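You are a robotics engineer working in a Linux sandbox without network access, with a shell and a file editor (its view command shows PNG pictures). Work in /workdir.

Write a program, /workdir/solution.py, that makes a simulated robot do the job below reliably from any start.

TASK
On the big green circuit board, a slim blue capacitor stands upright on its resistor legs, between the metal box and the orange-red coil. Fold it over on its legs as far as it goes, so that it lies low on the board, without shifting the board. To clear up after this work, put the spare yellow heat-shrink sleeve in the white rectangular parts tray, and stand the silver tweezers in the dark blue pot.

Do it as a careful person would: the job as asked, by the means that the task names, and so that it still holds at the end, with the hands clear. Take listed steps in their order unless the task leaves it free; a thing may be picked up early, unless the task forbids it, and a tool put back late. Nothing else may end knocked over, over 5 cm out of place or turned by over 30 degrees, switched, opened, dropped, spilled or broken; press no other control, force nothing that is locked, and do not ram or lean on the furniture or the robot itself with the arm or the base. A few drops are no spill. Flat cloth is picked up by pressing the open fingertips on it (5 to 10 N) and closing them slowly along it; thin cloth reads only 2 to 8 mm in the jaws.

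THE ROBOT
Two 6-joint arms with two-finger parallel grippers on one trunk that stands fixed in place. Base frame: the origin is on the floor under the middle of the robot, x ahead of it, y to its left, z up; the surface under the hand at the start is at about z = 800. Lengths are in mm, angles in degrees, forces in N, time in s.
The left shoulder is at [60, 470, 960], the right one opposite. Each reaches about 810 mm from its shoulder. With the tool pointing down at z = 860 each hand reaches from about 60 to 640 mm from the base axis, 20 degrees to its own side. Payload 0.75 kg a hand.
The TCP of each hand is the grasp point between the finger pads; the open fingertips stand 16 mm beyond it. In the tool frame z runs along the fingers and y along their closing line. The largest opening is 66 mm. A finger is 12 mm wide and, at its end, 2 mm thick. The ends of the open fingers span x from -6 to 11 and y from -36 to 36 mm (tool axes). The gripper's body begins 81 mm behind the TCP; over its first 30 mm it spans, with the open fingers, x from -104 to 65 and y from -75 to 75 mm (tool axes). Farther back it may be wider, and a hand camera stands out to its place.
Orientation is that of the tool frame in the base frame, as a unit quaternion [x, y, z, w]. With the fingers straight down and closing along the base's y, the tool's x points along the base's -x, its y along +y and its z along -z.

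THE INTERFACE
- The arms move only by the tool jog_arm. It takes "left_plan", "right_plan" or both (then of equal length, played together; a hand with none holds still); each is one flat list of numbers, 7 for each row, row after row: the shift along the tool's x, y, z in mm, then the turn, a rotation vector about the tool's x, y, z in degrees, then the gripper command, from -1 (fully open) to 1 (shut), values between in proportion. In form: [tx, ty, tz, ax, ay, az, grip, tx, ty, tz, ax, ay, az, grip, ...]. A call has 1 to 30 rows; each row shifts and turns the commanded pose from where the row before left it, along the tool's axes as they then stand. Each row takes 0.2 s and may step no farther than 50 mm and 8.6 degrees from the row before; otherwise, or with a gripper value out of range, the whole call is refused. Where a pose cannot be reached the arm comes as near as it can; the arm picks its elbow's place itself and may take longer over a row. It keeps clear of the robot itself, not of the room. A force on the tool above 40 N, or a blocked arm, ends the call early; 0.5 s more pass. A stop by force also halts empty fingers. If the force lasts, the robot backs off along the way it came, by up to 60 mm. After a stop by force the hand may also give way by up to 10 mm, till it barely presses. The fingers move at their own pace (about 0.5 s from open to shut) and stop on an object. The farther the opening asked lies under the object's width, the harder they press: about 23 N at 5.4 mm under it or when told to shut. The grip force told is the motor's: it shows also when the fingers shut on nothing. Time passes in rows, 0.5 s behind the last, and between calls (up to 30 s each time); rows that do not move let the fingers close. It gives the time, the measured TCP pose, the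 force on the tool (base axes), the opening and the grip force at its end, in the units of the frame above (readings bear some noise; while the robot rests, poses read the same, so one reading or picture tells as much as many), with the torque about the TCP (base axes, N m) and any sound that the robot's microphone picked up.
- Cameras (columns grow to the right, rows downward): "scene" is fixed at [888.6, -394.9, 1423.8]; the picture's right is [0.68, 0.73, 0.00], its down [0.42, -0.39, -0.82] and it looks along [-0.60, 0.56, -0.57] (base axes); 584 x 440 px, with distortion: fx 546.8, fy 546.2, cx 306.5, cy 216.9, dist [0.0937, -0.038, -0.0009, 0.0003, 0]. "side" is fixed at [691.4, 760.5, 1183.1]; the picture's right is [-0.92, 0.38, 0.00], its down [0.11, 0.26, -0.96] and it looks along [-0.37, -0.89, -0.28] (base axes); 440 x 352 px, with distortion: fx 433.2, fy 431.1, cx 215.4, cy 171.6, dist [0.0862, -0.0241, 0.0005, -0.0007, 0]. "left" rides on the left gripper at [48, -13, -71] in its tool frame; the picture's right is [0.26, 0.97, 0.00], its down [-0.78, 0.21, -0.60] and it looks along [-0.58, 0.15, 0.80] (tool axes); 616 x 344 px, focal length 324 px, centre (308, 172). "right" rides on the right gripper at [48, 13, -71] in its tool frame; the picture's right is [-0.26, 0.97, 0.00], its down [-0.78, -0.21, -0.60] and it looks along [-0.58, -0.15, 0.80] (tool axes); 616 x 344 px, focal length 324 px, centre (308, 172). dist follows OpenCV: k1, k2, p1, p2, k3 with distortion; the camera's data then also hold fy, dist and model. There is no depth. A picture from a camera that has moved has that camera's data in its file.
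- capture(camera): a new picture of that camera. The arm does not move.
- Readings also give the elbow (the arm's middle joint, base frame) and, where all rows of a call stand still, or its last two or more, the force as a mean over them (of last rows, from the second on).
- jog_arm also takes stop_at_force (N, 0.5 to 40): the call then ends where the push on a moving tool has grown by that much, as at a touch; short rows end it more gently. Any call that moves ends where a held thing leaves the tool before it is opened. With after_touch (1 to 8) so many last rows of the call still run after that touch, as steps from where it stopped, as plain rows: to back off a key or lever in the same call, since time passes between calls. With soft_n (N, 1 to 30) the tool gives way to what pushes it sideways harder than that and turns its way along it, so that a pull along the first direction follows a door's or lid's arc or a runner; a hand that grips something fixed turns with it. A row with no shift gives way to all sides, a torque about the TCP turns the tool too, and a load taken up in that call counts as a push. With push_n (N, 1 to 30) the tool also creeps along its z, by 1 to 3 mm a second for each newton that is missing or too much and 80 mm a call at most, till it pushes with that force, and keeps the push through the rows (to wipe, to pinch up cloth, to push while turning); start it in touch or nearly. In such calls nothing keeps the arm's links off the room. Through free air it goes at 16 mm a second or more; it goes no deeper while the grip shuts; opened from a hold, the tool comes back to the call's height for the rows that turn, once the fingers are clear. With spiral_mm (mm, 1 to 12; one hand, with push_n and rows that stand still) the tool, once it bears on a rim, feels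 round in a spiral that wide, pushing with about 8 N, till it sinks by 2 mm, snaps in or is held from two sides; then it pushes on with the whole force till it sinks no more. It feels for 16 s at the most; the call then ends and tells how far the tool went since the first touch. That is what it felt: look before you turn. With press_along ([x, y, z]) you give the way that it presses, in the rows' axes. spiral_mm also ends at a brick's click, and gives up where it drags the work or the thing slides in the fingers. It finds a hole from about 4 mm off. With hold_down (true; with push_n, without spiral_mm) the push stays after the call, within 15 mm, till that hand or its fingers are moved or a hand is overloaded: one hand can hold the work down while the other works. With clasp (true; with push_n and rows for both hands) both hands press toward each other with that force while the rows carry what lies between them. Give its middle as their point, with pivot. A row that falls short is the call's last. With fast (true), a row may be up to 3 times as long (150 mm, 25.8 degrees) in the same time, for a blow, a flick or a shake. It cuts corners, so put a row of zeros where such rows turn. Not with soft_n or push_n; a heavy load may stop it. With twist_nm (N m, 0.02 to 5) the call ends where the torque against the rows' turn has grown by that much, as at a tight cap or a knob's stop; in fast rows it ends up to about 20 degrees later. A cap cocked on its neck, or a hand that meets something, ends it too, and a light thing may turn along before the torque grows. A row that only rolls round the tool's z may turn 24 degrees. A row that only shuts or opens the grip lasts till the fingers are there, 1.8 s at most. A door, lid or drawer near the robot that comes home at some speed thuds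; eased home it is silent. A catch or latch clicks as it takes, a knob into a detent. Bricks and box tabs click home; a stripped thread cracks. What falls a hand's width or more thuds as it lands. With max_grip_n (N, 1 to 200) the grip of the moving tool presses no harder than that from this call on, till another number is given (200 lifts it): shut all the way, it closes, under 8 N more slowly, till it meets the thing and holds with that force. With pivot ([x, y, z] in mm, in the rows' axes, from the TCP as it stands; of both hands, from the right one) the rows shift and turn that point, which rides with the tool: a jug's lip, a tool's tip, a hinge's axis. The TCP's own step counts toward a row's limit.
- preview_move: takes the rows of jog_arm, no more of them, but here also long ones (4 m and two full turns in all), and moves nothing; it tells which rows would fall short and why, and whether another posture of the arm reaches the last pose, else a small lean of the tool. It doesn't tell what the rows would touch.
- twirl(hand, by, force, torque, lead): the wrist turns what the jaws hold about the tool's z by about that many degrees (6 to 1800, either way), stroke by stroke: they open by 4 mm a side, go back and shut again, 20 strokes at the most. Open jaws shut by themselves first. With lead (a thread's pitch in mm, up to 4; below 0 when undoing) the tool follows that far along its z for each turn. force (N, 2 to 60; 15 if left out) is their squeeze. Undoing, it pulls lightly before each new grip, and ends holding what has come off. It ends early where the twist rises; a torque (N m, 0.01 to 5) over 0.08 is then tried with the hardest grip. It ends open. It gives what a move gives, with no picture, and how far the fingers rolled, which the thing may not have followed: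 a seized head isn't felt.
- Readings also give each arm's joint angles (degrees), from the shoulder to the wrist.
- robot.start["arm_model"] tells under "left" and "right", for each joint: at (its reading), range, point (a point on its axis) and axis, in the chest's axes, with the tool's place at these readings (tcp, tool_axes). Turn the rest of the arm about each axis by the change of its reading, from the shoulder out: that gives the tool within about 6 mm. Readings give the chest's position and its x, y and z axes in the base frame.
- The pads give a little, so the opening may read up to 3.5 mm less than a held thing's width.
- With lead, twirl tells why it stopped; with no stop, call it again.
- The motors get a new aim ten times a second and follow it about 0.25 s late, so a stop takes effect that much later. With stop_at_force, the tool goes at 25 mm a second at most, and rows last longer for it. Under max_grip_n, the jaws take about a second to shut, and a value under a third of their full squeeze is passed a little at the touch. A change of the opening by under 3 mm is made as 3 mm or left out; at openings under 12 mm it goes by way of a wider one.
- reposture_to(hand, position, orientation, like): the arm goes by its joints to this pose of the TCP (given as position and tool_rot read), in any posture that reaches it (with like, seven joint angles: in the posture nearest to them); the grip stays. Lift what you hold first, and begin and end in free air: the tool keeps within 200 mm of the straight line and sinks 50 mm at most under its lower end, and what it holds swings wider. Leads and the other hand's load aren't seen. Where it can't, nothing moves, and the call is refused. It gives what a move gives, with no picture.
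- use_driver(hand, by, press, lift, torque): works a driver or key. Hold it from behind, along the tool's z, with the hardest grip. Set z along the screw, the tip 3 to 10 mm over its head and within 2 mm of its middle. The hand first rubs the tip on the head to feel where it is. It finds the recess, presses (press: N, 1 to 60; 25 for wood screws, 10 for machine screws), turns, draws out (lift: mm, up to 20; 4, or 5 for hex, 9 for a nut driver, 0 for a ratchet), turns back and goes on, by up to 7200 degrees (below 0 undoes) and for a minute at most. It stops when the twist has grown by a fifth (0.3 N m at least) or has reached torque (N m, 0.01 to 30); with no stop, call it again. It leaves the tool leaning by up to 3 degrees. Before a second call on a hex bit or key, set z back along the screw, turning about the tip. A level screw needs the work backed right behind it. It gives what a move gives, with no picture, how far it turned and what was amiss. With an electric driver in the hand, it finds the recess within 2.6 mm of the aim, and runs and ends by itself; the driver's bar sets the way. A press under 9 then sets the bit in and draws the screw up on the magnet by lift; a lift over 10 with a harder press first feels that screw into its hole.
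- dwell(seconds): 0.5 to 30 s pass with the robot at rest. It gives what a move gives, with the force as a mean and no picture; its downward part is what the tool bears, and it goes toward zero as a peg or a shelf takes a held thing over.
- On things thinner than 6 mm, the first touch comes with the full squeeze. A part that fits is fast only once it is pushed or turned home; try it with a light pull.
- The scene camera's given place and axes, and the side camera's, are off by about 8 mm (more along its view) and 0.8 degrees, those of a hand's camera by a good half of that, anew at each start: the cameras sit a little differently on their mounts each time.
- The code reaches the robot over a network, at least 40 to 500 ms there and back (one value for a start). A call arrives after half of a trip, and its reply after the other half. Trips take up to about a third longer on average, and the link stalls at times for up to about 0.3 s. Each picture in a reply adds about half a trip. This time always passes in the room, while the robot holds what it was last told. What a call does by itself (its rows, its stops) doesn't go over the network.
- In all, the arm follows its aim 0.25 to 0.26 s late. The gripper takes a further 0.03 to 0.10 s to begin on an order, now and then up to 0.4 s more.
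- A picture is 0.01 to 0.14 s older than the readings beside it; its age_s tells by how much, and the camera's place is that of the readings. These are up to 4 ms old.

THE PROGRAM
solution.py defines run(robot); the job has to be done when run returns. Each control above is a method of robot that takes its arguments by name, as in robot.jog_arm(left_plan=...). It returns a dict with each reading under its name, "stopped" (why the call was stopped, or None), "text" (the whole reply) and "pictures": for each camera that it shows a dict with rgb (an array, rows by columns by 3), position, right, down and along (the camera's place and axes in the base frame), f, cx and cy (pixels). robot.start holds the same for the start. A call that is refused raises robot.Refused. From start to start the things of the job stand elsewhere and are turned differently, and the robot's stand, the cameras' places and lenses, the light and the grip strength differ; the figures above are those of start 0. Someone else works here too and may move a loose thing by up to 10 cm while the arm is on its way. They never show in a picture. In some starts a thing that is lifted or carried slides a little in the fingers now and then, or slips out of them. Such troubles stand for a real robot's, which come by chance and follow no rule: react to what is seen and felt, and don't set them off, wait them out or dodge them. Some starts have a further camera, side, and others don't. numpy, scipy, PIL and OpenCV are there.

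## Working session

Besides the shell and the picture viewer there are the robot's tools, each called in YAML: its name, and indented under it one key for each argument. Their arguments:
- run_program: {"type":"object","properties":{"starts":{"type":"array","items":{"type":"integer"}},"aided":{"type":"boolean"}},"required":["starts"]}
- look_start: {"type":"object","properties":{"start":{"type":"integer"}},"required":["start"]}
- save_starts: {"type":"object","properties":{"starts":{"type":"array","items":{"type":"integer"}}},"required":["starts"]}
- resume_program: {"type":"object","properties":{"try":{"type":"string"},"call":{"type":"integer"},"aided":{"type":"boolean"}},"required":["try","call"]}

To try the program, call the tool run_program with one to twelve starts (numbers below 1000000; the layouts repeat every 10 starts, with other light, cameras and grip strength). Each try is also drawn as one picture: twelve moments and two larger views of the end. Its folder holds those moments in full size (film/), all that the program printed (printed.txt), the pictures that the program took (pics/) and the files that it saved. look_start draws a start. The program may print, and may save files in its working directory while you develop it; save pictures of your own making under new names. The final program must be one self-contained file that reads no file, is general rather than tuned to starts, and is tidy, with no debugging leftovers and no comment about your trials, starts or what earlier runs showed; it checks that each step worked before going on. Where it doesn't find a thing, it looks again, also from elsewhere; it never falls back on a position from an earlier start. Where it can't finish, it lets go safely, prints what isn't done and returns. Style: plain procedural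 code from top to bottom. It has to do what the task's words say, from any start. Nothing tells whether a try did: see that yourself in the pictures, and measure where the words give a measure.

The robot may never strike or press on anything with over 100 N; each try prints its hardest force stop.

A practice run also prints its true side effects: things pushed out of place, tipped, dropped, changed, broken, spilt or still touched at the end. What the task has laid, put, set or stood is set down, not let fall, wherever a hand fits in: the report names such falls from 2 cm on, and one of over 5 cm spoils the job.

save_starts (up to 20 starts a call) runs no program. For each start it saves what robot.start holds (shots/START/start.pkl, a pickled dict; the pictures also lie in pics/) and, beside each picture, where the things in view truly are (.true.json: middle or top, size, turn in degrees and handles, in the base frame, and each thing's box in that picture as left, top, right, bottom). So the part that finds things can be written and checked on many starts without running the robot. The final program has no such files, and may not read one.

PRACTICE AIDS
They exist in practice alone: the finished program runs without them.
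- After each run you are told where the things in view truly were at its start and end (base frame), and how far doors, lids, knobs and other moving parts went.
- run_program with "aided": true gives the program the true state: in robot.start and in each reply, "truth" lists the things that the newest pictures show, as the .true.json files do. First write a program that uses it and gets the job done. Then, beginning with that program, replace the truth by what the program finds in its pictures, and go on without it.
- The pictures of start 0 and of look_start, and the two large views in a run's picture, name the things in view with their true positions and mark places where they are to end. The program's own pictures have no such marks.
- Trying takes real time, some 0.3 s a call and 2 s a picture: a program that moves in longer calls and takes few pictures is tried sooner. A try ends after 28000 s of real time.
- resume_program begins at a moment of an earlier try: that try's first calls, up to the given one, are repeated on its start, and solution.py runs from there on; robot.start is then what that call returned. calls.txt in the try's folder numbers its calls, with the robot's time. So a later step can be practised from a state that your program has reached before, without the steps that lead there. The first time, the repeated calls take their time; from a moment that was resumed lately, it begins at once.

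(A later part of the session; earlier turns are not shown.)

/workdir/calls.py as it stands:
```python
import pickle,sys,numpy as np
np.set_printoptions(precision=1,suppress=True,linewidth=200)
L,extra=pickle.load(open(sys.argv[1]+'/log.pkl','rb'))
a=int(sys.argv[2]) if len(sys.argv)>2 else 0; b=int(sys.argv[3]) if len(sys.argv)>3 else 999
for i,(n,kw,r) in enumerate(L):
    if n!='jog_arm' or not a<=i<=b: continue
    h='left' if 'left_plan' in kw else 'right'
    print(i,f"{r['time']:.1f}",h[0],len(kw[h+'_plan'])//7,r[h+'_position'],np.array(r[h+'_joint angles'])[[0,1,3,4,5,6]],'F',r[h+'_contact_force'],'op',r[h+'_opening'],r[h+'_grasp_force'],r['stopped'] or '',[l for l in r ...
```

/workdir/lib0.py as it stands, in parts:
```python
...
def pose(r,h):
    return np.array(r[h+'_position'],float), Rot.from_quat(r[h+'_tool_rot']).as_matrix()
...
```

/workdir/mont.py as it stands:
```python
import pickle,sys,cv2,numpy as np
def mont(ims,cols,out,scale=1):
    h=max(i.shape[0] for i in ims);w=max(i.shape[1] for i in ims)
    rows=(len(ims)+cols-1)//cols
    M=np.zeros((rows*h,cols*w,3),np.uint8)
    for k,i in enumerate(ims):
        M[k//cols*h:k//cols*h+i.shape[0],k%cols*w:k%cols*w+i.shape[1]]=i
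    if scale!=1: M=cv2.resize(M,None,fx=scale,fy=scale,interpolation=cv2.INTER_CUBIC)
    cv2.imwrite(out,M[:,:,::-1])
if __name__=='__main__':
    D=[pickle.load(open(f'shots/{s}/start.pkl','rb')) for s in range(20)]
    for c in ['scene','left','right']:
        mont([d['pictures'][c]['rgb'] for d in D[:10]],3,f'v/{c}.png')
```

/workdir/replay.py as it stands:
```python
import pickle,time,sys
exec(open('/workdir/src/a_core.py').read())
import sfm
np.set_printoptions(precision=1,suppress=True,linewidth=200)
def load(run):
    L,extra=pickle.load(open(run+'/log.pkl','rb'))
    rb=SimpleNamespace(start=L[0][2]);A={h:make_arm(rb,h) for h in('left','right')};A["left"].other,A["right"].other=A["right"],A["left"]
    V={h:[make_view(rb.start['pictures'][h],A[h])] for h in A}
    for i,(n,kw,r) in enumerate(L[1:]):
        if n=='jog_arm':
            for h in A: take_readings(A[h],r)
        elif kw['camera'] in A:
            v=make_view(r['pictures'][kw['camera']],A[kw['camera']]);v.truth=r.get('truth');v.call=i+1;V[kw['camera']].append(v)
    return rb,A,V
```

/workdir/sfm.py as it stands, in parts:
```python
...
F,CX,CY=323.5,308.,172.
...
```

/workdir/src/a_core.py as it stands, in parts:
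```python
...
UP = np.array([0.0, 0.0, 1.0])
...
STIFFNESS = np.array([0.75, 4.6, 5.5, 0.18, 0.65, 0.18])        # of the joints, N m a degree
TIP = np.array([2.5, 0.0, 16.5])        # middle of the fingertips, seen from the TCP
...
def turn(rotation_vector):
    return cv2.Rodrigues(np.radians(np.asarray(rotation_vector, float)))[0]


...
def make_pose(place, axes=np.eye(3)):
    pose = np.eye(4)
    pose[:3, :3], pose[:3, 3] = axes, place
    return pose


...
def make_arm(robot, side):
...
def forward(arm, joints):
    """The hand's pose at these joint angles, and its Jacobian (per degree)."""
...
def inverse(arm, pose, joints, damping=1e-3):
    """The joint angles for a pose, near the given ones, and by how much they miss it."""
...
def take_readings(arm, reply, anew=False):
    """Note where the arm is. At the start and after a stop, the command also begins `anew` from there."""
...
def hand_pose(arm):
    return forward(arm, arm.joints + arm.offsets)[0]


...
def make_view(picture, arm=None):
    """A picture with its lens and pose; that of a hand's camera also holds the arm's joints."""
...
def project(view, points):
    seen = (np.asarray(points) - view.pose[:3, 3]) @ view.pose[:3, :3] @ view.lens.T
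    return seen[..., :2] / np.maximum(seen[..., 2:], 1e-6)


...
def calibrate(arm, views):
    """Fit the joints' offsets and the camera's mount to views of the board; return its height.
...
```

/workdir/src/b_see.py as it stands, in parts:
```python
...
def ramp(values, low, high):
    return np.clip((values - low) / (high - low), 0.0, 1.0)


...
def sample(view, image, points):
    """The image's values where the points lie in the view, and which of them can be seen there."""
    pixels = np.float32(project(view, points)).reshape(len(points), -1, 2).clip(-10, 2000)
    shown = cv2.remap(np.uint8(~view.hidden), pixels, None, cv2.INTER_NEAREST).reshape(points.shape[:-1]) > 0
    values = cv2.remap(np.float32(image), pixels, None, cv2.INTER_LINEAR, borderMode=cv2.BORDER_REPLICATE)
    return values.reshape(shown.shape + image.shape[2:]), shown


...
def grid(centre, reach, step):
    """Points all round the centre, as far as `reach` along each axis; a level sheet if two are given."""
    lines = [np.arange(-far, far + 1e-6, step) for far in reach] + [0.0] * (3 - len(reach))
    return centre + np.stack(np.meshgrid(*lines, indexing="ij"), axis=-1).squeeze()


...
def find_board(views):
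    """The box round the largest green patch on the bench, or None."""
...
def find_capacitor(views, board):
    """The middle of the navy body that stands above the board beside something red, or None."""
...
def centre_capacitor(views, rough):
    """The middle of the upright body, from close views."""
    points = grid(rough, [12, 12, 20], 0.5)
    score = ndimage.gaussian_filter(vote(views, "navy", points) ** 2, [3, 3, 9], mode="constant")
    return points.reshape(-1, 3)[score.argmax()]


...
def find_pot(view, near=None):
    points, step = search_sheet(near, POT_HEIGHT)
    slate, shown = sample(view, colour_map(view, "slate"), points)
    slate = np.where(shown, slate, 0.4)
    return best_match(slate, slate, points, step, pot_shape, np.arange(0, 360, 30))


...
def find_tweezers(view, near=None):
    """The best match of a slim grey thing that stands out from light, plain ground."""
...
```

resume_program:
  try: "020_start3"
  call: 47
  aided: true

```text
start 3: the program ran to its end; ended at 125 s after 14 calls; force stops 0; side effects: main board is still touched; picture: runs/021_start3/film.png
truly, at the start (base frame, mm): upright blue capacitor middle [663.0, 161.0, 824.0], turned to -0.0 degrees (shut 0.0, open 68.0); wide heat-shrink sleeve middle [410.0, 270.0, 803.0], turned -90.0 degrees; white parts tray top [380.0, 150.0, 803.0], turned -90.0 degrees; curved tweezers middle [302.0, 24.0, 801.0], turned -131.0 degrees; tool pot middle [424.0, 44.0, 840.0], turned 168.0 degrees; cement resistor middle [362.0, 150.0, 806.0], turned -96.0 degrees; one-amp ceramic fuse middle [416.0, 166.0, 806.0], turned -90.0 degrees; cement resistor middle [386.0, 150.0, 806.0], turned -82.0 degrees; white parts tray middle [380.0, 150.0, 807.0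], turned -90.0 degrees; two-amp ceramic fuse middle [410.0, 136.0, 806.0], turned -70.0 degrees; tweezers leaf middle [302.0, 24.0, 805.0], turned to 5.0 degrees (shut 5.0, open 0.0); flux brush middle [559.0, 395.0, 807.0], turned -28.0 degrees; video chip middle [609.0, 172.0, 811.0], turned -90.0 degrees; thin heat-shrink sleeve middle [516.0, -32.0, 803.0], turned -125.0 degrees; wide heat-shrink sleeve middle [534.0, -72.0, 805.0], turned -80.0 degrees; thin heat-shrink sleeve middle [538.0, -2.0, 803.0], turned -70.0 degrees
truly, at the end (base frame, mm): upright blue capacitor middle [663.0, 160.0, 824.0], turned to 0.0 degrees (shut 0.0, open 68.0); wide heat-shrink sleeve middle [410.0, 270.0, 803.0], turned -90.0 degrees; white parts tray top [380.0, 150.0, 803.0], turned -90.0 degrees; curved tweezers middle [302.0, 24.0, 801.0], turned -131.0 degrees; tool pot middle [424.0, 44.0, 840.0], turned 168.0 degrees; thin heat-shrink sleeve middle [538.0, -2.0, 803.0], turned -70.0 degrees; processor chip middle [599.0, 7.0, 811.0], turned -90.0 degrees; board power switch middle [611.0, -45.0, 816.0], slid to 0.0 (shut 0.0, open 6.0); wide heat-shrink sleeve middle [534.0, -72.0, 805.0], turned -80.0 degrees; video chip middle [608.0, 171.0, 811.0], turned -90.0 degrees; channel switch middle [726.0, 159.0, 810.0], slid to 0.0 (shut 0.0, open 5.0); hue trimmer wheel middle [657.0, 98.0, 810.0], turned to 0.0 degrees (shut -130.0, open 130.0); console circuit board middle [642.0, 78.0, 819.0], turned -90.0 degrees; phase trimmer wheel middle [635.0, 99.0, 810.0], turned to 0.0 degrees (shut -130.0, open 130.0); reset button middle [648.0, -45.0, 814.0], slid to -0.0 (shut 0.0, open 2.0); bus buffer chip middle [628.0, 69.0, 811.0], turned -90.0 degrees
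truly, parts that move: upright blue capacitor turns from 0 (shut) to 68 (open) degrees: -0 at the start, -0 to -0 on the way, 0 at the end; tweezers leaf turns from 5 (shut) to 0 (open) degrees: 5 at the start, 5 to 5 on the way, 5 at the end; phase trimmer wheel turns from -130 (shut) to 130 (open) degrees: -0 at the start, -0 to -0 on the way, 0 at the end; hue trimmer wheel turns from -130 (shut) to 130 (open) degrees: -0 at the start, -0 to -0 on the way, 0 at the end; board power switch slides from 0 (shut) to 6 (open) mm: 0 at the start, 0 to 0 on the way, 0 at the end; reset button slides from 0 (shut) to 2 (open) mm: -0 at the start, -0 to -0 on the way, -0 at the end; channel switch slides from 0 (shut) to 5 (open) mm: 0 at the start, 0 to 0 on the way, 0 at the end
[649.1, 166.1, 864.7] [28.9, 54.4, 0.0, 43.8, -6.4, 56.0, -71.2]
[0.0, 0.0]
[656.3, 163.1, 870.5] [28.9, 54.6, 0.0, 42.9, -6.9, 54.5, -70.5]
[0.0, 0.0]
[660.5, 163.2, 865.9] [28.9, 55.0, 0.0, 43.5, -7.8, 52.3, -68.5]
[0.0, 0.0]
[668.0, 162.4, 864.4] [28.9, 55.3, 0.0, 44.2, -9.5, 49.2, -64.2]
[0.0, 0.0]
```

```bash
cd /workdir && cat > t34.py <<'E'
import pickle
exec(open('replay.py').read())
for f in 'b_see c_fold'.split(): exec(open(f'src/{f}.py').read())
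from mont import mont
rb,A,V=load('runs/020_start3');a=A['left'];vs=V['left']
calibrate(a,vs[:8]);board=find_board(vs[:8]);c=centre_capacitor(vs[5:8],find_capacitor(vs[:5],board));foot=c-22*UP
ahead=np.cross(board.along,UP)*np.sign(board.along@(c-board.place));side=np.cross(UP,ahead);print(foot,ahead)
out=pickle.load(open('runs/021_start3/log.pkl','rb'));ims=[];ims2=[]
for r,s in zip(out[::2],out[1::2]):
    take_readings(a,r);v=make_view(r['pictures']['left'],a);h=hand_pose(a);print('tip',(h[:3,3]-foot)@np.array([ahead,side,UP]).T)
    p=project(v,foot+42*UP);im=cv2.resize(cv2.getRectSubPix(v.rgb,(130,130),(float(p[0]),float(p[1]))),None,fx=2.5,fy=2.5,interpolation=cv2.INTER_CUBIC)
    for P,col in [(foot+r_*UP+(2.7+0.07*(r_-41))*side*(r_>30),(255,255,0)) for r_ in (22,32,42,53)]+[((h@[x,0,0,1])[:3],(255,0,0)) for x in (-5,0,5)]:
        q=(project(v,P)-p+64.5)*2.5+0.75;cv2.circle(im,(int(q[0]),int(q[1])),2,col,-1)
    ims.append(im)
    v=make_view(s['pictures']['side']);p=project(v,np.array([663,162,850.]));ims2.append(cv2.resize(cv2.getRectSubPix(v.rgb,(65,65),(float(p[0]),float(p[1]))),None,fx=5,fy=5,interpolation=cv2.INTER_CUBIC))
mont(ims+ims2,5,'v/a.png')
E
python t34.py
```

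```text
[665.  161.5 804.5] [ 1. -0.  0.]Traceback (most recent call last):
  File "/workdir/t34.py", line 10, in <module>
    take_readings(a,r);v=make_view(r['pictures']['left'],a);h=hand_pose(a);print('tip',(h[:3,3]-foot)@np.array([ahead,side,UP]).T)
    ~~~~~~~~~~~~~^^^^^
  File "<string>", line 132, in take_readings
KeyError: 'left_tool_rot'
```

View /workdir/v/a.png

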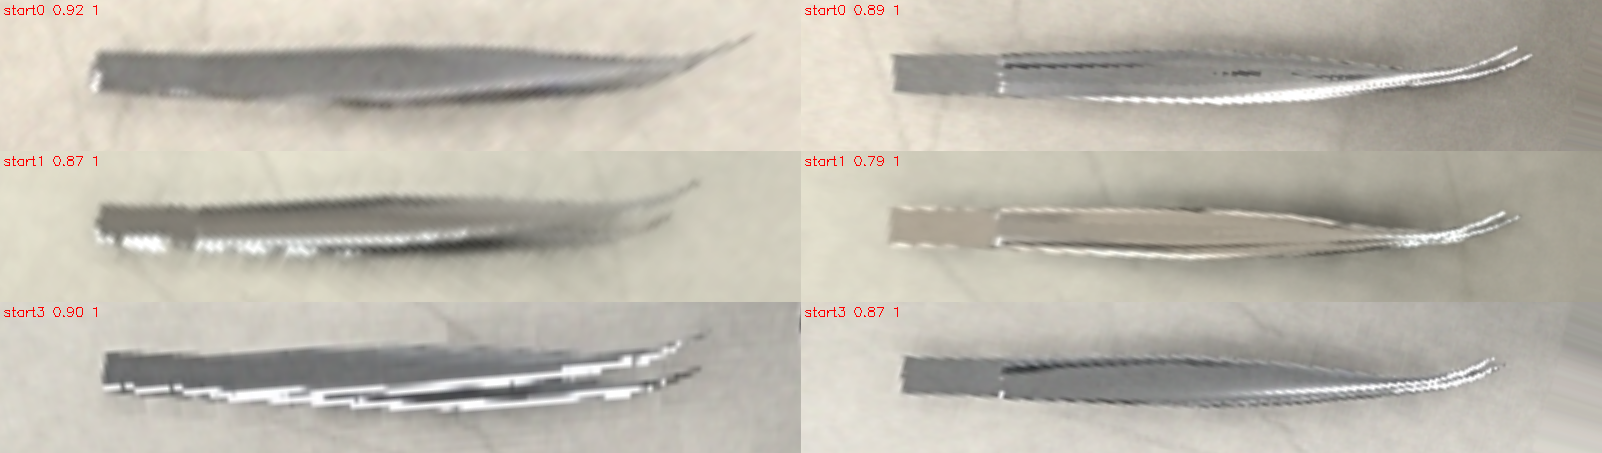

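```bash
cd /workdir && rm -f v/a.png; cat > t35.py <<'E'
exec(open('replay.py').read())
import glob
np.set_printoptions(precision=2,suppress=True,linewidth=200)
for run in sorted(glob.glob('runs/0[12][890]_*')):
    if not __import__('os').path.exists(run+'/log.pkl') or '010' in run: continue
    L,_=pickle.load(open(run+'/log.pkl','rb'));rb=SimpleNamespace(start=L[0][2]);a=make_arm(rb,'right');q=a.joints.copy()
    for i,(n,kw,r) in enumerate(L[:80]):
        if n!='jog_arm': continue
        for row in np.array(kw.get('right_plan',[])).reshape(-1,7):
            a.command=a.command@make_pose(-TIP)@make_pose(row[:3],turn(row[3:6]))@make_pose(TIP);q=inverse(a,a.command,q)[0]
        take_readings(a,r,anew=bool(r['stopped']))
        if 'right_plan' not in kw or hand_pose(a)[2,3]>835 or r['stopped']: continue
        P,J=forward(a,a.joints);F=np.array(r['right_contact_force']);M=np.array(r['right_moment'])-np.cross(P[:3,:3]@TIP/1000,F)
        t=(np.degrees(F@J[:3])/1000+M@J[3:])/STIFFNESS
        print(run[5:],i,'F',F,'lag',(q-a.joints)[[1,2,4]],'motor',-t[[1,2,4]],'sag',(q-a.joints+t)[[1,2,4]])
E
python t35.py | cut -c1-150
cat > t36.py <<'E'
exec(open('replay.py').read())
for f in 'b_see c_fold'.split(): exec(open(f'src/{f}.py').read())
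D=[]
for run in '013_start0 014_start0 020_start0 020_start1 020_start3'.split():
    rb,A,V=load('runs/'+run);a=A['left'];vs=V['left'];calibrate(a,vs[:8])
    for v in vs[:24]:
        v.pose=forward(a,v.joints+a.offsets)[0]@a.mount;v.hidden=a.fingers
        t=[t for t in getattr(v,'truth',[]) if 'curved' in t['name'] and t['centre'][2]<803]
        if t:
            c=np.array(t[0]['centre']);al=-turn(t[0]['yaw']*UP)[:,0];p=project(v,np.array([c-65*al,c+65*al]))
            if np.linalg.norm(v.pose[:3,3]-c)<330 and (p>0).all() and (p<[616,344]).all(): D.append((run,SimpleNamespace(rgb=v.rgb,lens=v.lens,pose=v.pose,hidden=v.hidden),c,al))
pickle.dump(D,open('twviews.pkl','wb'));print(len(D))
E
python t36.py
```

```text
018_start7 34 F [6.6 5.4 5.2] lag [-0.05  0.82 -0.56] motor [0.87 0.64 2.39] sag [-0.92  0.18 -2.95]
018_start7 35 F [-0.2  0.1  2.7] lag [ 0.16  0.48 -0.22] motor [0.39 0.18 0.36] sag [-0.22  0.3  -0.58]
018_start7 36 F [23.7 18.7 -3.5] lag [-2.03  0.95 -0.83] motor [0.29 1.1  6.96] sag [-2.31 -0.15 -7.79]
018_start7 45 F [20.  17.6  6.4] lag [0.49 0.93 0.86] motor [1.74 1.75 8.5 ] sag [-1.25 -0.82 -7.64]
018_start7 48 F [-3.1 -2.1 -5.7] lag [-2.27  0.42 -0.81] motor [-0.94 -0.58 -1.93] sag [-1.33  1.01  1.12]
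019_start0 35 F [-10.1  -9.9   4.3] lag [ 0.48  0.11 -0.11] motor [ 0.31 -0.22 -2.55] sag [0.17 0.33 2.44]
019_start0 36 F [4.1 2.9 6.9] lag [ 0.89 -0.34  0.47] motor [1.1  0.64 1.85] sag [-0.21 -0.98 -1.38]
019_start0 44 F [-11.  -10.   14.2] lag [2.76 1.36 1.11] motor [ 1.85  0.54 -0.56] sag [0.91 0.81 1.67]
019_start2 34 F [6.8 5.3 5.9] lag [ 0.53  0.17 -0.12] motor [0.98 0.73 2.47] sag [-0.45 -0.55 -2.59]
019_start2 35 F [-11.6 -12.7   5.7] lag [ 0.83 -0.38 -0.12] motor [ 0.23 -0.49 -4.5 ] sag [0.6  0.11 4.38]
019_start2 43 F [ 6.3  4.7 14.3] lag [2.42 1.48 1.05] motor [2.38 1.44 4.88] sag [ 0.03  0.04 -3.83]
019_start4 36 F [1.6 2.6 4.1] lag [ 0.26 -1.04  0.4 ] motor [0.79 0.49 1.99] sag [-0.53 -1.53 -1.59]
019_start4 37 F [2.5 0.8 9. ] lag [ 1.02 -1.12  0.79] motor [1.42 0.75 2.02] sag [-0.4  -1.87 -1.23]
019_start4 45 F [ 4.6  5.4 18.8] lag [3.3  0.64 2.31] motor [3.34 1.91 6.91] sag [-0.04 -1.27 -4.6 ]
020_start0 38 F [-0.4  0.2  4.1] lag [ 0.55  0.22 -0.26] motor [0.56 0.25 0.29] sag [-0.02 -0.03 -0.55]
020_start0 39 F [-15.5 -12.9   5.4] lag [ 0.86  0.48 -0.17] motor [ 0.31 -0.37 -3.74] sag [0.55 0.85 3.57]
020_start0 65 F [-0.2  0.7  4.9] lag [0.77 0.67 0.08] motor [0.74 0.36 0.82] sag [ 0.03  0.3  -0.74]
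020_start0 66 F [12.4 11.1 10.5] lag [ 1.    1.08 -0.18] motor [1.94 1.35 5.18] sag [-0.95 -0.27 -5.36]
020_start0 74 F [-5.4 -4.1 15.4] lag [3.22 2.01 1.7 ] motor [2.28 0.98 1.89] sag [ 0.94  1.03 -0.19]
020_start1 38 F [-14.8 -13.6   3.2] lag [ 0.58 -0.45  0.21] motor [ 0.   -0.58 -3.65] sag [0.57 0.14 3.86]
020_start1 39 F [-10.5  -9.4   1.5] lag [ 0.57 -0.07 -0.07] motor [-0.11 -0.46 -2.58] sag [0.68 0.39 2.51]
020_start1 47 F [-1.1  1.1 15.8] lag [3.   1.31 1.31] motor [2.5  1.27 3.74] sag [ 0.5   0.04 -2.43]
020_start3 38 F [-3.8 -3.2  4. ] lag [ 0.13  0.92 -0.49] motor [ 0.49  0.1  -0.29] sag [-0.36  0.82 -0.2 ]
020_start3 39 F [9.8 9.2 7.5] lag [ 0.36  1.23 -0.44] motor [1.39 1.05 3.82] sag [-1.03  0.18 -4.27]
020_start3 47 F [-0.7 -1.9 15.4] lag [2.78 1.89 1.47] motor [2.43 1.2  3.6 ] sag [ 0.34  0.69 -2.13]
020_start3 66 F [5.7 6.2 4.6] lag [ 0.38  0.49 -0.34] motor [0.83 0.64 2.32] sag [-0.45 -0.15 -2.66]
020_start3 67 F [14.1 14.4  8.2] lag [ 0.46  1.02 -0.16] motor [1.7  1.41 5.64] sag [-1.24 -0.39 -5.8 ]
020_start3 75 F [22.9 23.2 15.2] lag [2.93 1.65 1.66] motor [ 3.34  2.68 11.67] sag [ -0.41  -1.03 -10.01]
11
```

```bash
cd /workdir && python - <<'E'
s=open('t35.py').read()
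s=s.replace("t=(np.degrees(F@J[:3])/1000+M@J[3:])/STIFFNESS","Jw=J[:3]+np.radians(np.cross(J[3:].T,-HAND_LENGTH*P[:3,2])).T;t=(np.degrees(F@Jw)/1000-STIFFNESS[4]*(q-a.joints)[4])/STIFFNESS")
s=s.replace("[[1,2,4]]","[[1,2]]").replace("'F',F,","'F',F,'M',r['right_moment'],")
open('t35.py','w').write(s)
E
python t35.py | cut -c1-150
cat > t37.py <<'E'
import pickle
for f in 'a_core b_see'.split(): exec(open(f'src/{f}.py').read())
D=pickle.load(open('twviews.pkl','rb'))
bm=best_match
def best_match(w,u,p,s,shape,angles):
    m=bm(w,u,p,s,shape,angles)
    if shape is tweezers_shape: m.rev=bm(w,u,p,s,shape,np.array([m.angle+178,m.angle+182]))
    return m
for run,v,c,al in D:
    m=find_tweezers(v,c);print(run,round(np.linalg.norm(v.pose[:3,3]-c)),'%.2f %.2f dir %.0f'%(m.score,m.rev.score,m.along@al),'shift %.1f'%((m.rev.place-m.place)@al))
E
python t37.py
```

```text
018_start7 34 F [6.6 5.4 5.2] M [-0.35, 0.26, 0.02] lag [-0.05  0.82] motor [0.46 0.29] sag [-0.5   0.53]
018_start7 35 F [-0.2  0.1  2.7] M [-0.05, -0.05, -0.02] lag [0.16 0.48] motor [0.3  0.11] sag [-0.14  0.37]
018_start7 36 F [23.7 18.7 -3.5] M [-0.23, 0.44, -0.05] lag [-2.03  0.95] motor [-0.8   0.19] sag [-1.22  0.77]
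018_start7 45 F [20.  17.6  6.4] M [0.2, -0.08, -0.02] lag [0.49 0.93] motor [0.67 0.85] sag [-0.18  0.08]
018_start7 48 F [-3.1 -2.1 -5.7] M [-0.07, 0.07, 0.03] lag [-2.27  0.42] motor [-0.78 -0.45] sag [-1.49  0.87]
019_start0 35 F [-10.1  -9.9   4.3] M [0.18, -0.11, -0.05] lag [0.48 0.11] motor [0.65 0.06] sag [-0.17  0.05]
019_start0 36 F [4.1 2.9 6.9] M [-0.31, 0.25, 0.02] lag [ 0.89 -0.34] motor [0.9  0.48] sag [-0.02 -0.82]
019_start0 44 F [-11.  -10.   14.2] M [0.35, -0.57, -0.01] lag [2.76 1.36] motor [2.07 0.73] sag [0.68 0.63]
019_start2 34 F [6.8 5.3 5.9] M [-0.24, 0.42, -0.01] lag [0.53 0.17] motor [0.62 0.42] sag [-0.09 -0.25]
019_start2 35 F [-11.6 -12.7   5.7] M [-0.31, 0.42, -0.01] lag [ 0.83 -0.38] motor [0.84 0.02] sag [-0.01 -0.4 ]
019_start2 43 F [ 6.3  4.7 14.3] M [0.25, -0.33, -0.02] lag [2.42 1.48] motor [1.84 0.99] sag [0.58 0.49]
019_start4 36 F [1.6 2.6 4.1] M [0.17, -0.24, -0.03] lag [ 0.26 -1.04] motor [0.57 0.31] sag [-0.31 -1.34]
019_start4 37 F [2.5 0.8 9. ] M [-0.26, 0.15, 0.07] lag [ 1.02 -1.12] motor [1.25 0.6 ] sag [-0.22 -1.72]
019_start4 45 F [ 4.6  5.4 18.8] M [0.53, -0.7, 0.02] lag [3.3  0.64] motor [2.69 1.36] sag [ 0.61 -0.72]
020_start0 38 F [-0.4  0.2  4.1] M [-0.21, 0.13, 0.0] lag [0.55 0.22] motor [0.48 0.19] sag [0.06 0.04]
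020_start0 39 F [-15.5 -12.9   5.4] M [0.13, -0.35, 0.04] lag [0.86 0.48] motor [0.8  0.04] sag [0.06 0.44]
020_start0 65 F [-0.2  0.7  4.9] M [-0.13, -0.04, 0.05] lag [0.77 0.67] motor [0.63 0.27] sag [0.14 0.39]
020_start0 66 F [12.4 11.1 10.5] M [-0.46, 0.34, 0.06] lag [1.   1.08] motor [1.19 0.72] sag [-0.19  0.36]
020_start0 74 F [-5.4 -4.1 15.4] M [0.44, -0.58, 0.02] lag [3.22 2.01] motor [2.24 0.94] sag [0.98 1.07]
020_start1 38 F [-14.8 -13.6   3.2] M [0.35, -0.27, -0.06] lag [ 0.58 -0.45] motor [ 0.54 -0.13] sag [ 0.04 -0.31]
020_start1 39 F [-10.5  -9.4   1.5] M [0.32, -0.24, -0.02] lag [ 0.57 -0.07] motor [ 0.24 -0.17] sag [0.33 0.1 ]
020_start1 47 F [-1.1  1.1 15.8] M [0.26, -0.6, -0.01] lag [3.   1.31] motor [2.14 0.97] sag [0.86 0.33]
020_start3 38 F [-3.8 -3.2  4. ] M [0.02, -0.1, 0.02] lag [0.13 0.92] motor [0.46 0.08] sag [-0.33  0.85]
020_start3 39 F [9.8 9.2 7.5] M [-0.37, 0.41, 0.01] lag [0.36 1.23] motor [0.79 0.55] sag [-0.43  0.68]
020_start3 47 F [-0.7 -1.9 15.4] M [0.64, -0.47, -0.02] lag [2.78 1.89] motor [2.12 0.94] sag [0.65 0.95]
020_start3 66 F [5.7 6.2 4.6] M [-0.32, 0.21, -0.03] lag [0.38 0.49] motor [0.46 0.33] sag [-0.08  0.17]
020_start3 67 F [14.1 14.4  8.2] M [-0.39, 0.34, -0.01] lag [0.46 1.02] motor [0.88 0.73] sag [-0.43  0.29]
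020_start3 75 F [22.9 23.2 15.2] M [0.43, -0.37, -0.02] lag [2.93 1.65] motor [1.93 1.5 ] sag [1.   0.15]
013_start0 307 0.92 0.90 dir 1 shift -3.0
013_start0 293 0.92 0.90 dir 1 shift -2.0
013_start0 153 0.84 0.81 dir 1 shift -5.1
014_start0 305 0.93 0.90 dir 1 shift -4.1
014_start0 291 0.93 0.91 dir 1 shift -5.1
014_start0 154 0.85 0.82 dir 1 shift -3.0
020_start0 305 0.91 0.88 dir 1 shift -5.1
020_start1 297 0.89 0.87 dir 1 shift -4.1
020_start1 171 0.78 0.77 dir -1 shift 3.2
020_start3 317 0.24 0.22 dir -1 shift 12.7
020_start3 282 0.90 0.88 dir 1 shift -3.6
```

```bash
cd /workdir && cat > t38.py <<'E'
import pickle,json
for f in 'a_core b_see'.split(): exec(open(f'src/{f}.py').read())
D=pickle.load(open('twviews.pkl','rb'))
for s in range(20):
    st=pickle.load(open(f'shots/{s}/start.pkl','rb'))
    for cam in ('left','right'):
        T=json.load(open(f'shots/{s}/pics/000_{cam}.true.json'))['things'];t=[t for t in T if 'curved' in t['name']]
        if t: D.append((f'{s}{cam}',make_view(st['pictures'][cam]),np.array(t[0]['centre']),-turn(t[0]['yaw']*UP)[:,0]))
def bluntness(view,place,along):
    points=place+grid(np.array([TWEEZERS_LENGTH/2,0,0]),[10,3],0.5)@np.array([along,np.cross(UP,along),UP])
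    profile=np.median(np.log(sample(view,view.rgb,points)[0]+20.0),axis=1)
    return np.linalg.norm(profile[6:]-profile[:-6],axis=1).max()
for run,v,c,al in D:
    m=find_tweezers(v,c)
    if m.score<0.6: continue
    a=m.along*np.sign(m.along@al)
    print(run,round(np.linalg.norm(v.pose[:3,3]-c)),'%.2f dir %.0f blunt %.2f pointed %.2f'%(m.score,m.along@al,bluntness(v,m.place,-a),bluntness(v,m.place,a)))
E
python t38.py
cat > t39.py <<'E'
import pickle,sys
for f in 'a_core b_see'.split(): exec(open(f'src/{f}.py').read())
def line_shape(u,v):
    return ramp(np.maximum(np.abs(u)-11,np.abs(v)),1.5,0.5),ramp(np.maximum(np.abs(u)-11,np.abs(np.abs(v)-6)),1.5,0.5)
def score(pot):
    points=grid(pot.place,[45,45],1.0)
    light=sample(pot.view,np.log(pot.view.rgb[...,0]+30.0),points)[0]
    mark=np.abs(ndimage.gaussian_filter(light,0.8)-ndimage.median_filter(light,15)).clip(0,0.3)*(np.linalg.norm(points-pot.place,axis=2)<33)
    return best_match(mark,0*mark,points,1.0,line_shape,np.arange(0,180,8)).score
for run in sys.argv[1:]:
    L,N=pickle.load(open(f'runs/{run}/log.pkl','rb'))
    for n in N:
        if len(n)>2 and str(n[2])=='pot':
            k,kw,r=L[n[0]-1];v=make_view(r['pictures'][kw['camera']]);m=find_pot(v,np.append(n[3],880));m.view=v
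            t=[t for t in r['truth'] if 'curved' in t['name']]
            print(run,n[0],'%.2f line %.3f'%(m.score,score(m)),t and t[0]['centre'][2])
E
python t39.py 020_start0 020_start1 020_start3
```

```text
013_start0 307 0.92 dir 1 blunt 0.69 pointed 0.36
013_start0 293 0.92 dir 1 blunt 0.70 pointed 0.30
013_start0 153 0.84 dir 1 blunt 0.69 pointed 0.05
014_start0 305 0.93 dir 1 blunt 0.75 pointed 0.27
014_start0 291 0.93 dir 1 blunt 0.74 pointed 0.29
014_start0 154 0.85 dir 1 blunt 0.79 pointed 0.06
020_start0 305 0.91 dir 1 blunt 0.76 pointed 0.21
020_start1 297 0.89 dir 1 blunt 0.79 pointed 0.09
020_start1 171 0.78 dir -1 blunt 0.39 pointed 0.09
020_start3 282 0.90 dir 1 blunt 1.00 pointed 0.11
0right 362 0.68 dir -1 blunt 0.01 pointed 0.20
1right 349 0.60 dir -1 blunt 0.01 pointed 0.12
2left 428 0.74 dir 0 blunt 0.04 pointed 0.03
2right 378 0.66 dir 1 blunt 0.41 pointed 0.20
3right 386 0.60 dir 1 blunt 0.47 pointed 0.06
4right 367 0.73 dir -1 blunt 0.19 pointed 0.26
5right 356 0.90 dir 1 blunt 0.66 pointed 0.22
6left 448 0.71 dir -1 blunt 0.15 pointed 0.02
6right 354 0.84 dir 1 blunt 0.88 pointed 0.13
8right 383 0.84 dir 1 blunt 0.54 pointed 0.09
9left 419 0.71 dir 1 blunt 0.44 pointed 0.07
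10right 369 0.62 dir -1 blunt 0.15 pointed 1.74
14left 465 0.78 dir 1 blunt 0.79 pointed 0.76
15right 359 0.92 dir 1 blunt 0.58 pointed 0.19
16right 352 0.77 dir 1 blunt 0.54 pointed 0.08
18right 380 0.73 dir 1 blunt 0.79 pointed 0.06
19left 412 0.66 dir 1 blunt 0.72 pointed 0.13
020_start0 34 0.94 line 0.083 801.0
020_start0 120 0.84 line 0.043 801.0
020_start0 148 0.82 line 0.290 862.0
020_start0 248 0.94 line 0.097 849.0
020_start0 369 0.87 line 0.294 849.0
020_start1 34 0.95 line 0.126 801.0
020_start1 93 0.94 line 0.133 801.0
020_start1 122 0.92 line 0.295 862.0
020_start1 216 0.91 line 0.277 849.0
020_start3 34 0.95 line 0.074 801.0
020_start3 125 0.95 line 0.072 801.0
020_start3 155 0.85 line 0.300 851.0
```

```bash
cd /workdir && python calls.py runs/020_start3 143 153 | cut -c1-150; echo; python calls.py runs/020_start0 137 146 | cut -c1-130; echo;  python calls.py runs/020_start1 111 120 | cut -c1-130; echo; python calls.py runs/020_start3 98 118 | cut -c1-130
```

```text
143 359.1 l 30 [425.8, 50.6, 1015.9] [ 49.1  14.7 117.    0.8 -36.2   5.1] F [9.7, -11.3, -5.3] op 7.3 33.3  
144 360.4 l 3 [425.4, 51.4, 1016.6] [ 49.1  14.6 117.3   0.8 -36.5   5.1] F [10.5, -11.2, -5.2] op 7.3 33.2  
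146 363.0 l 6 [424.8, 49.4, 1011.1] [ 49.2  15.4 117.2   0.5 -36.8   5.1] F [-8.3, 10.2, 2.3] op 7.3 33.5  
147 366.5 l 14 [439.5, 27.6, 912.7] [ 49.4  26.6 108.8   0.2 -23.1   5.4] F [-7.6, 11.4, 2.6] op 7.3 33.0  
148 368.9 l 7 [443.1, 22.9, 905.0] [ 49.3  28.4 107.5  -0.4 -23.7   5.9] F [-10.4, 9.0, 4.7] op 7.3 32.9  
149 370.2 l 3 [443.6, 22.5, 905.3] [ 49.3  28.4 107.4  -0.9 -23.9   6.3] F [-8.4, 8.8, 5.0] op 26.3 0.1  
150 373.8 l 14 [407.2, 67.9, 1017.3] [ 49.3  11.  122.8   0.4 -38.5   4.7] F [10.1, -10.7, -4.9] op 26.3 0.1  
151 375.5 l 3 [406.9, 68.4, 1017.7] [ 49.3  11.  122.9   0.5 -38.8   4.6] F [10.4, -9.0, -5.3] op 66.1 0.0  
152 378.7 l 12 [429.4, 42.3, 1020.1] [49.4 22.3 71.6 -0.7 57.   6.3] F [-11.4, 14.3, -5.2] op 66.1 0.1  
153 382.0 l 13 [326.8, 116.2, 1041.9] [53.1 17.8 69.5 -0.3 94.1  8.7] F [3.2, -3.7, -3.7] op 66.1 0.1  

137 323.6 l 30 [438.0, -101.0, 1005.2] [56.1 36.8 60.7  2.6 29.4  3.2] F [14.2, -23.4, 0.8] op 7.6 22.9  ['stops so far: 1, the ha
138 326.2 l 9 [446.4, -92.5, 1015.8] [ 56.1  34.7  83.8   4.5 -24.7   1.3] F [11.5, -18.5, -5.1] op 7.2 22.8  ['stops so far: 1, t
140 330.0 l 14 [464.2, -113.9, 922.2] [ 55.6  46.5  74.3   3.6 -17.    2.5] F [-12.2, 15.3, 3.5] op 7.2 23.2  ['stops so far: 1, t
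141 331.9 l 7 [467.3, -117.1, 915.4] [ 55.6  48.1  72.8   4.  -17.5   1.8] F [-8.9, 15.7, 5.0] op 7.2 22.9  ['stops so far: 1, the
142 333.3 l 3 [466.2, -118.4, 915.5] [ 55.6  48.2  72.7   2.6 -17.5   2.6] F [-10.9, 14.2, 5.2] op 26.2 0.0  ['stops so far: 1, th
143 336.3 l 12 [434.3, -72.3, 1020.0] [ 55.7  30.5  90.9   2.5 -27.9   3. ] F [9.9, -17.3, -4.6] op 26.2 0.1  ['stops so far: 1, t
144 337.7 l 3 [434.0, -71.8, 1019.6] [ 55.7  30.4  91.1   2.6 -27.9   2.8] F [8.1, -9.6, -5.8] op 66.1 0.0  ['stops so far: 1, the
145 340.9 l 12 [412.6, -58.7, 1024.9] [55.9 38.2 44.9  1.3 65.1  4.4] F [-11.8, 17.8, -6.7] op 66.1 0.1  ['stops so far: 1, the ha
146 344.9 l 17 [332.4, 1.2, 1021.4] [59.4 30.9 53.2  1.3 84.8  6.8] F [12.1, -19.5, 2.6] op 66.1 0.0  ['stops so far: 1, the harde

111 311.4 l 30 [390.7, -82.6, 1000.5] [ 59.4  27.8  93.6   2.5 -19.5   1.2] F [10.8, -17.0, -4.0] op 4.2 30.9  
112 313.2 l 4 [385.7, -72.1, 1004.9] [ 59.3  27.   98.3   2.3 -28.8   1.4] F [9.4, -16.1, -4.8] op 4.2 31.0  
114 317.6 l 13 [397.9, -95.2, 915.2] [ 59.5  38.1  90.3   3.  -21.7   0.4] F [-8.8, 15.8, 2.6] op 4.2 31.2  
115 319.9 l 7 [399.8, -99.3, 903.5] [ 59.5  40.3  89.    2.6 -22.7   0.7] F [-9.1, 12.0, 5.4] op 4.2 31.3  
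116 321.6 l 3 [399.8, -99.7, 903.8] [ 59.5  40.3  88.9   2.4 -22.7   0.9] F [-7.3, 10.8, 4.0] op 26.2 0.1  
117 325.1 l 13 [372.4, -51.8, 1012.9] [ 59.3  22.5 104.4   1.2 -30.7   2.2] F [9.3, -15.1, -3.4] op 26.2 0.0  
118 326.9 l 3 [372.4, -51.0, 1013.5] [ 59.3  22.4 104.6   1.3 -31.1   1.9] F [8.2, -14.4, -4.2] op 66.0 0.1  
119 330.6 l 13 [368.9, -66.7, 1021.2] [59.6 36.4 47.8  1.8 67.6  1.9] F [-13.8, 24.6, -9.7] op 66.0 0.1  
120 334.1 l 13 [276.6, 15.5, 1023.9] [63.7 28.8 55.6  1.9 93.3  6.1] F [10.8, -21.2, 4.1] op 66.0 0.1  

98 259.5 l 15 [390.3, 271.9, 862.4] [ 30.9  16.1 108.4   0.2  56.2  36.2] F [1.9, -1.6, 5.5] op 65.8 0.2  
100 262.0 l 3 [389.3, 272.6, 860.8] [ 30.9  16.3 108.5   0.2  56.4  36.4] F [-1.9, 1.8, 3.1] op 24.1 0.1  
101 264.8 l 10 [411.7, 271.9, 831.8] [ 29.3  22.3 105.4   0.2  53.1  34.7] F [2.5, -3.2, 4.8] op 24.1 0.1  
102 266.5 l 5 [411.4, 272.4, 817.8] [ 29.3  24.2 105.5   0.2  51.7  34.7] F [-1.5, 0.3, 4.6] op 24.1 0.0  
103 267.8 l 3 [411.7, 272.1, 816.2] [ 29.3  24.5 105.5   0.2  51.5  34.7] F [-4.3, 2.3, 11.0] op 24.1 0.1  
104 269.4 l 4 [411.9, 271.9, 816.1] [ 29.3  24.5 105.5   0.2  51.3  34.6] F [-2.2, 0.6, 20.5] op 23.5 0.1  
105 270.5 l 2 [411.8, 272.1, 816.2] [ 29.3  24.4 105.5   0.2  51.4  34.5] F [-4.4, 1.4, 7.7] op 23.8 0.1  
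106 272.2 l 3 [412.1, 272.0, 816.2] [ 29.3  24.4 105.5   0.2  51.3  34.7] F [-0.9, -0.3, 6.9] op 6.2 29.9  
107 274.4 l 7 [410.7, 273.7, 844.9] [ 29.3  21.1 104.2  -0.1  56.5  34.7] F [-0.9, 0.1, -9.9] op 6.2 30.4  
108 279.7 l 23 [342.4, 166.0, 842.2] [ 47.3  23.3 101.3  -0.6  57.  -51.9] F [-5.0, 4.7, 4.2] op 6.2 30.2  
109 281.5 l 5 [344.0, 165.0, 841.4] [ 47.3  23.6 100.9  -0.7  57.  -52.2] F [-8.8, 9.4, 2.4] op 6.2 30.4  
110 283.2 l 5 [344.5, 163.3, 843.4] [ 47.3  23.4 100.9  -0.4  56.8 -52.4] F [1.6, -1.6, -7.4] op 6.2 30.0  
111 285.4 l 7 [345.7, 162.2, 825.0] [ 47.3  25.4 101.6  -0.5  53.6 -51.9] F [1.2, -1.5, 4.8] op 6.2 30.4  
112 287.1 l 5 [345.7, 162.1, 821.0] [ 47.3  25.9 101.7  -0.5  53.  -51.9] F [2.2, -3.0, 4.5] op 6.2 30.0  
113 288.6 l 4 [346.1, 162.0, 819.3] [ 47.3  26.1 101.8  -0.5  52.6 -51.9] F [2.3, -4.3, 12.6] op 6.2 30.2  
114 290.2 l 4 [347.2, 161.0, 819.2] [ 47.3  26.1 101.8  -0.5  52.2 -51.8] F [-0.8, 0.3, 13.7] op 6.2 30.1  
115 291.3 l 2 [347.3, 160.9, 819.2] [ 47.3  26.1 101.8  -0.5  52.1 -51.8] F [-1.0, 0.9, 6.2] op 6.2 30.5  
116 292.8 l 3 [348.0, 160.5, 819.3] [ 47.3  26.1 101.8  -0.7  52.  -51.8] F [-1.0, 0.5, 6.4] op 14.3 0.5  
117 295.4 l 9 [346.9, 162.4, 890.8] [ 47.3  18.7  97.9  -0.7  63.5 -51.8] F [-1.2, 1.1, -8.6] op 14.3 0.1  
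118 297.1 l 3 [347.6, 161.5, 893.2] [ 47.3  18.7  97.4  -0.7  64.  -51.8] F [-1.1, 1.6, -6.5] op 66.1 0.0  
```

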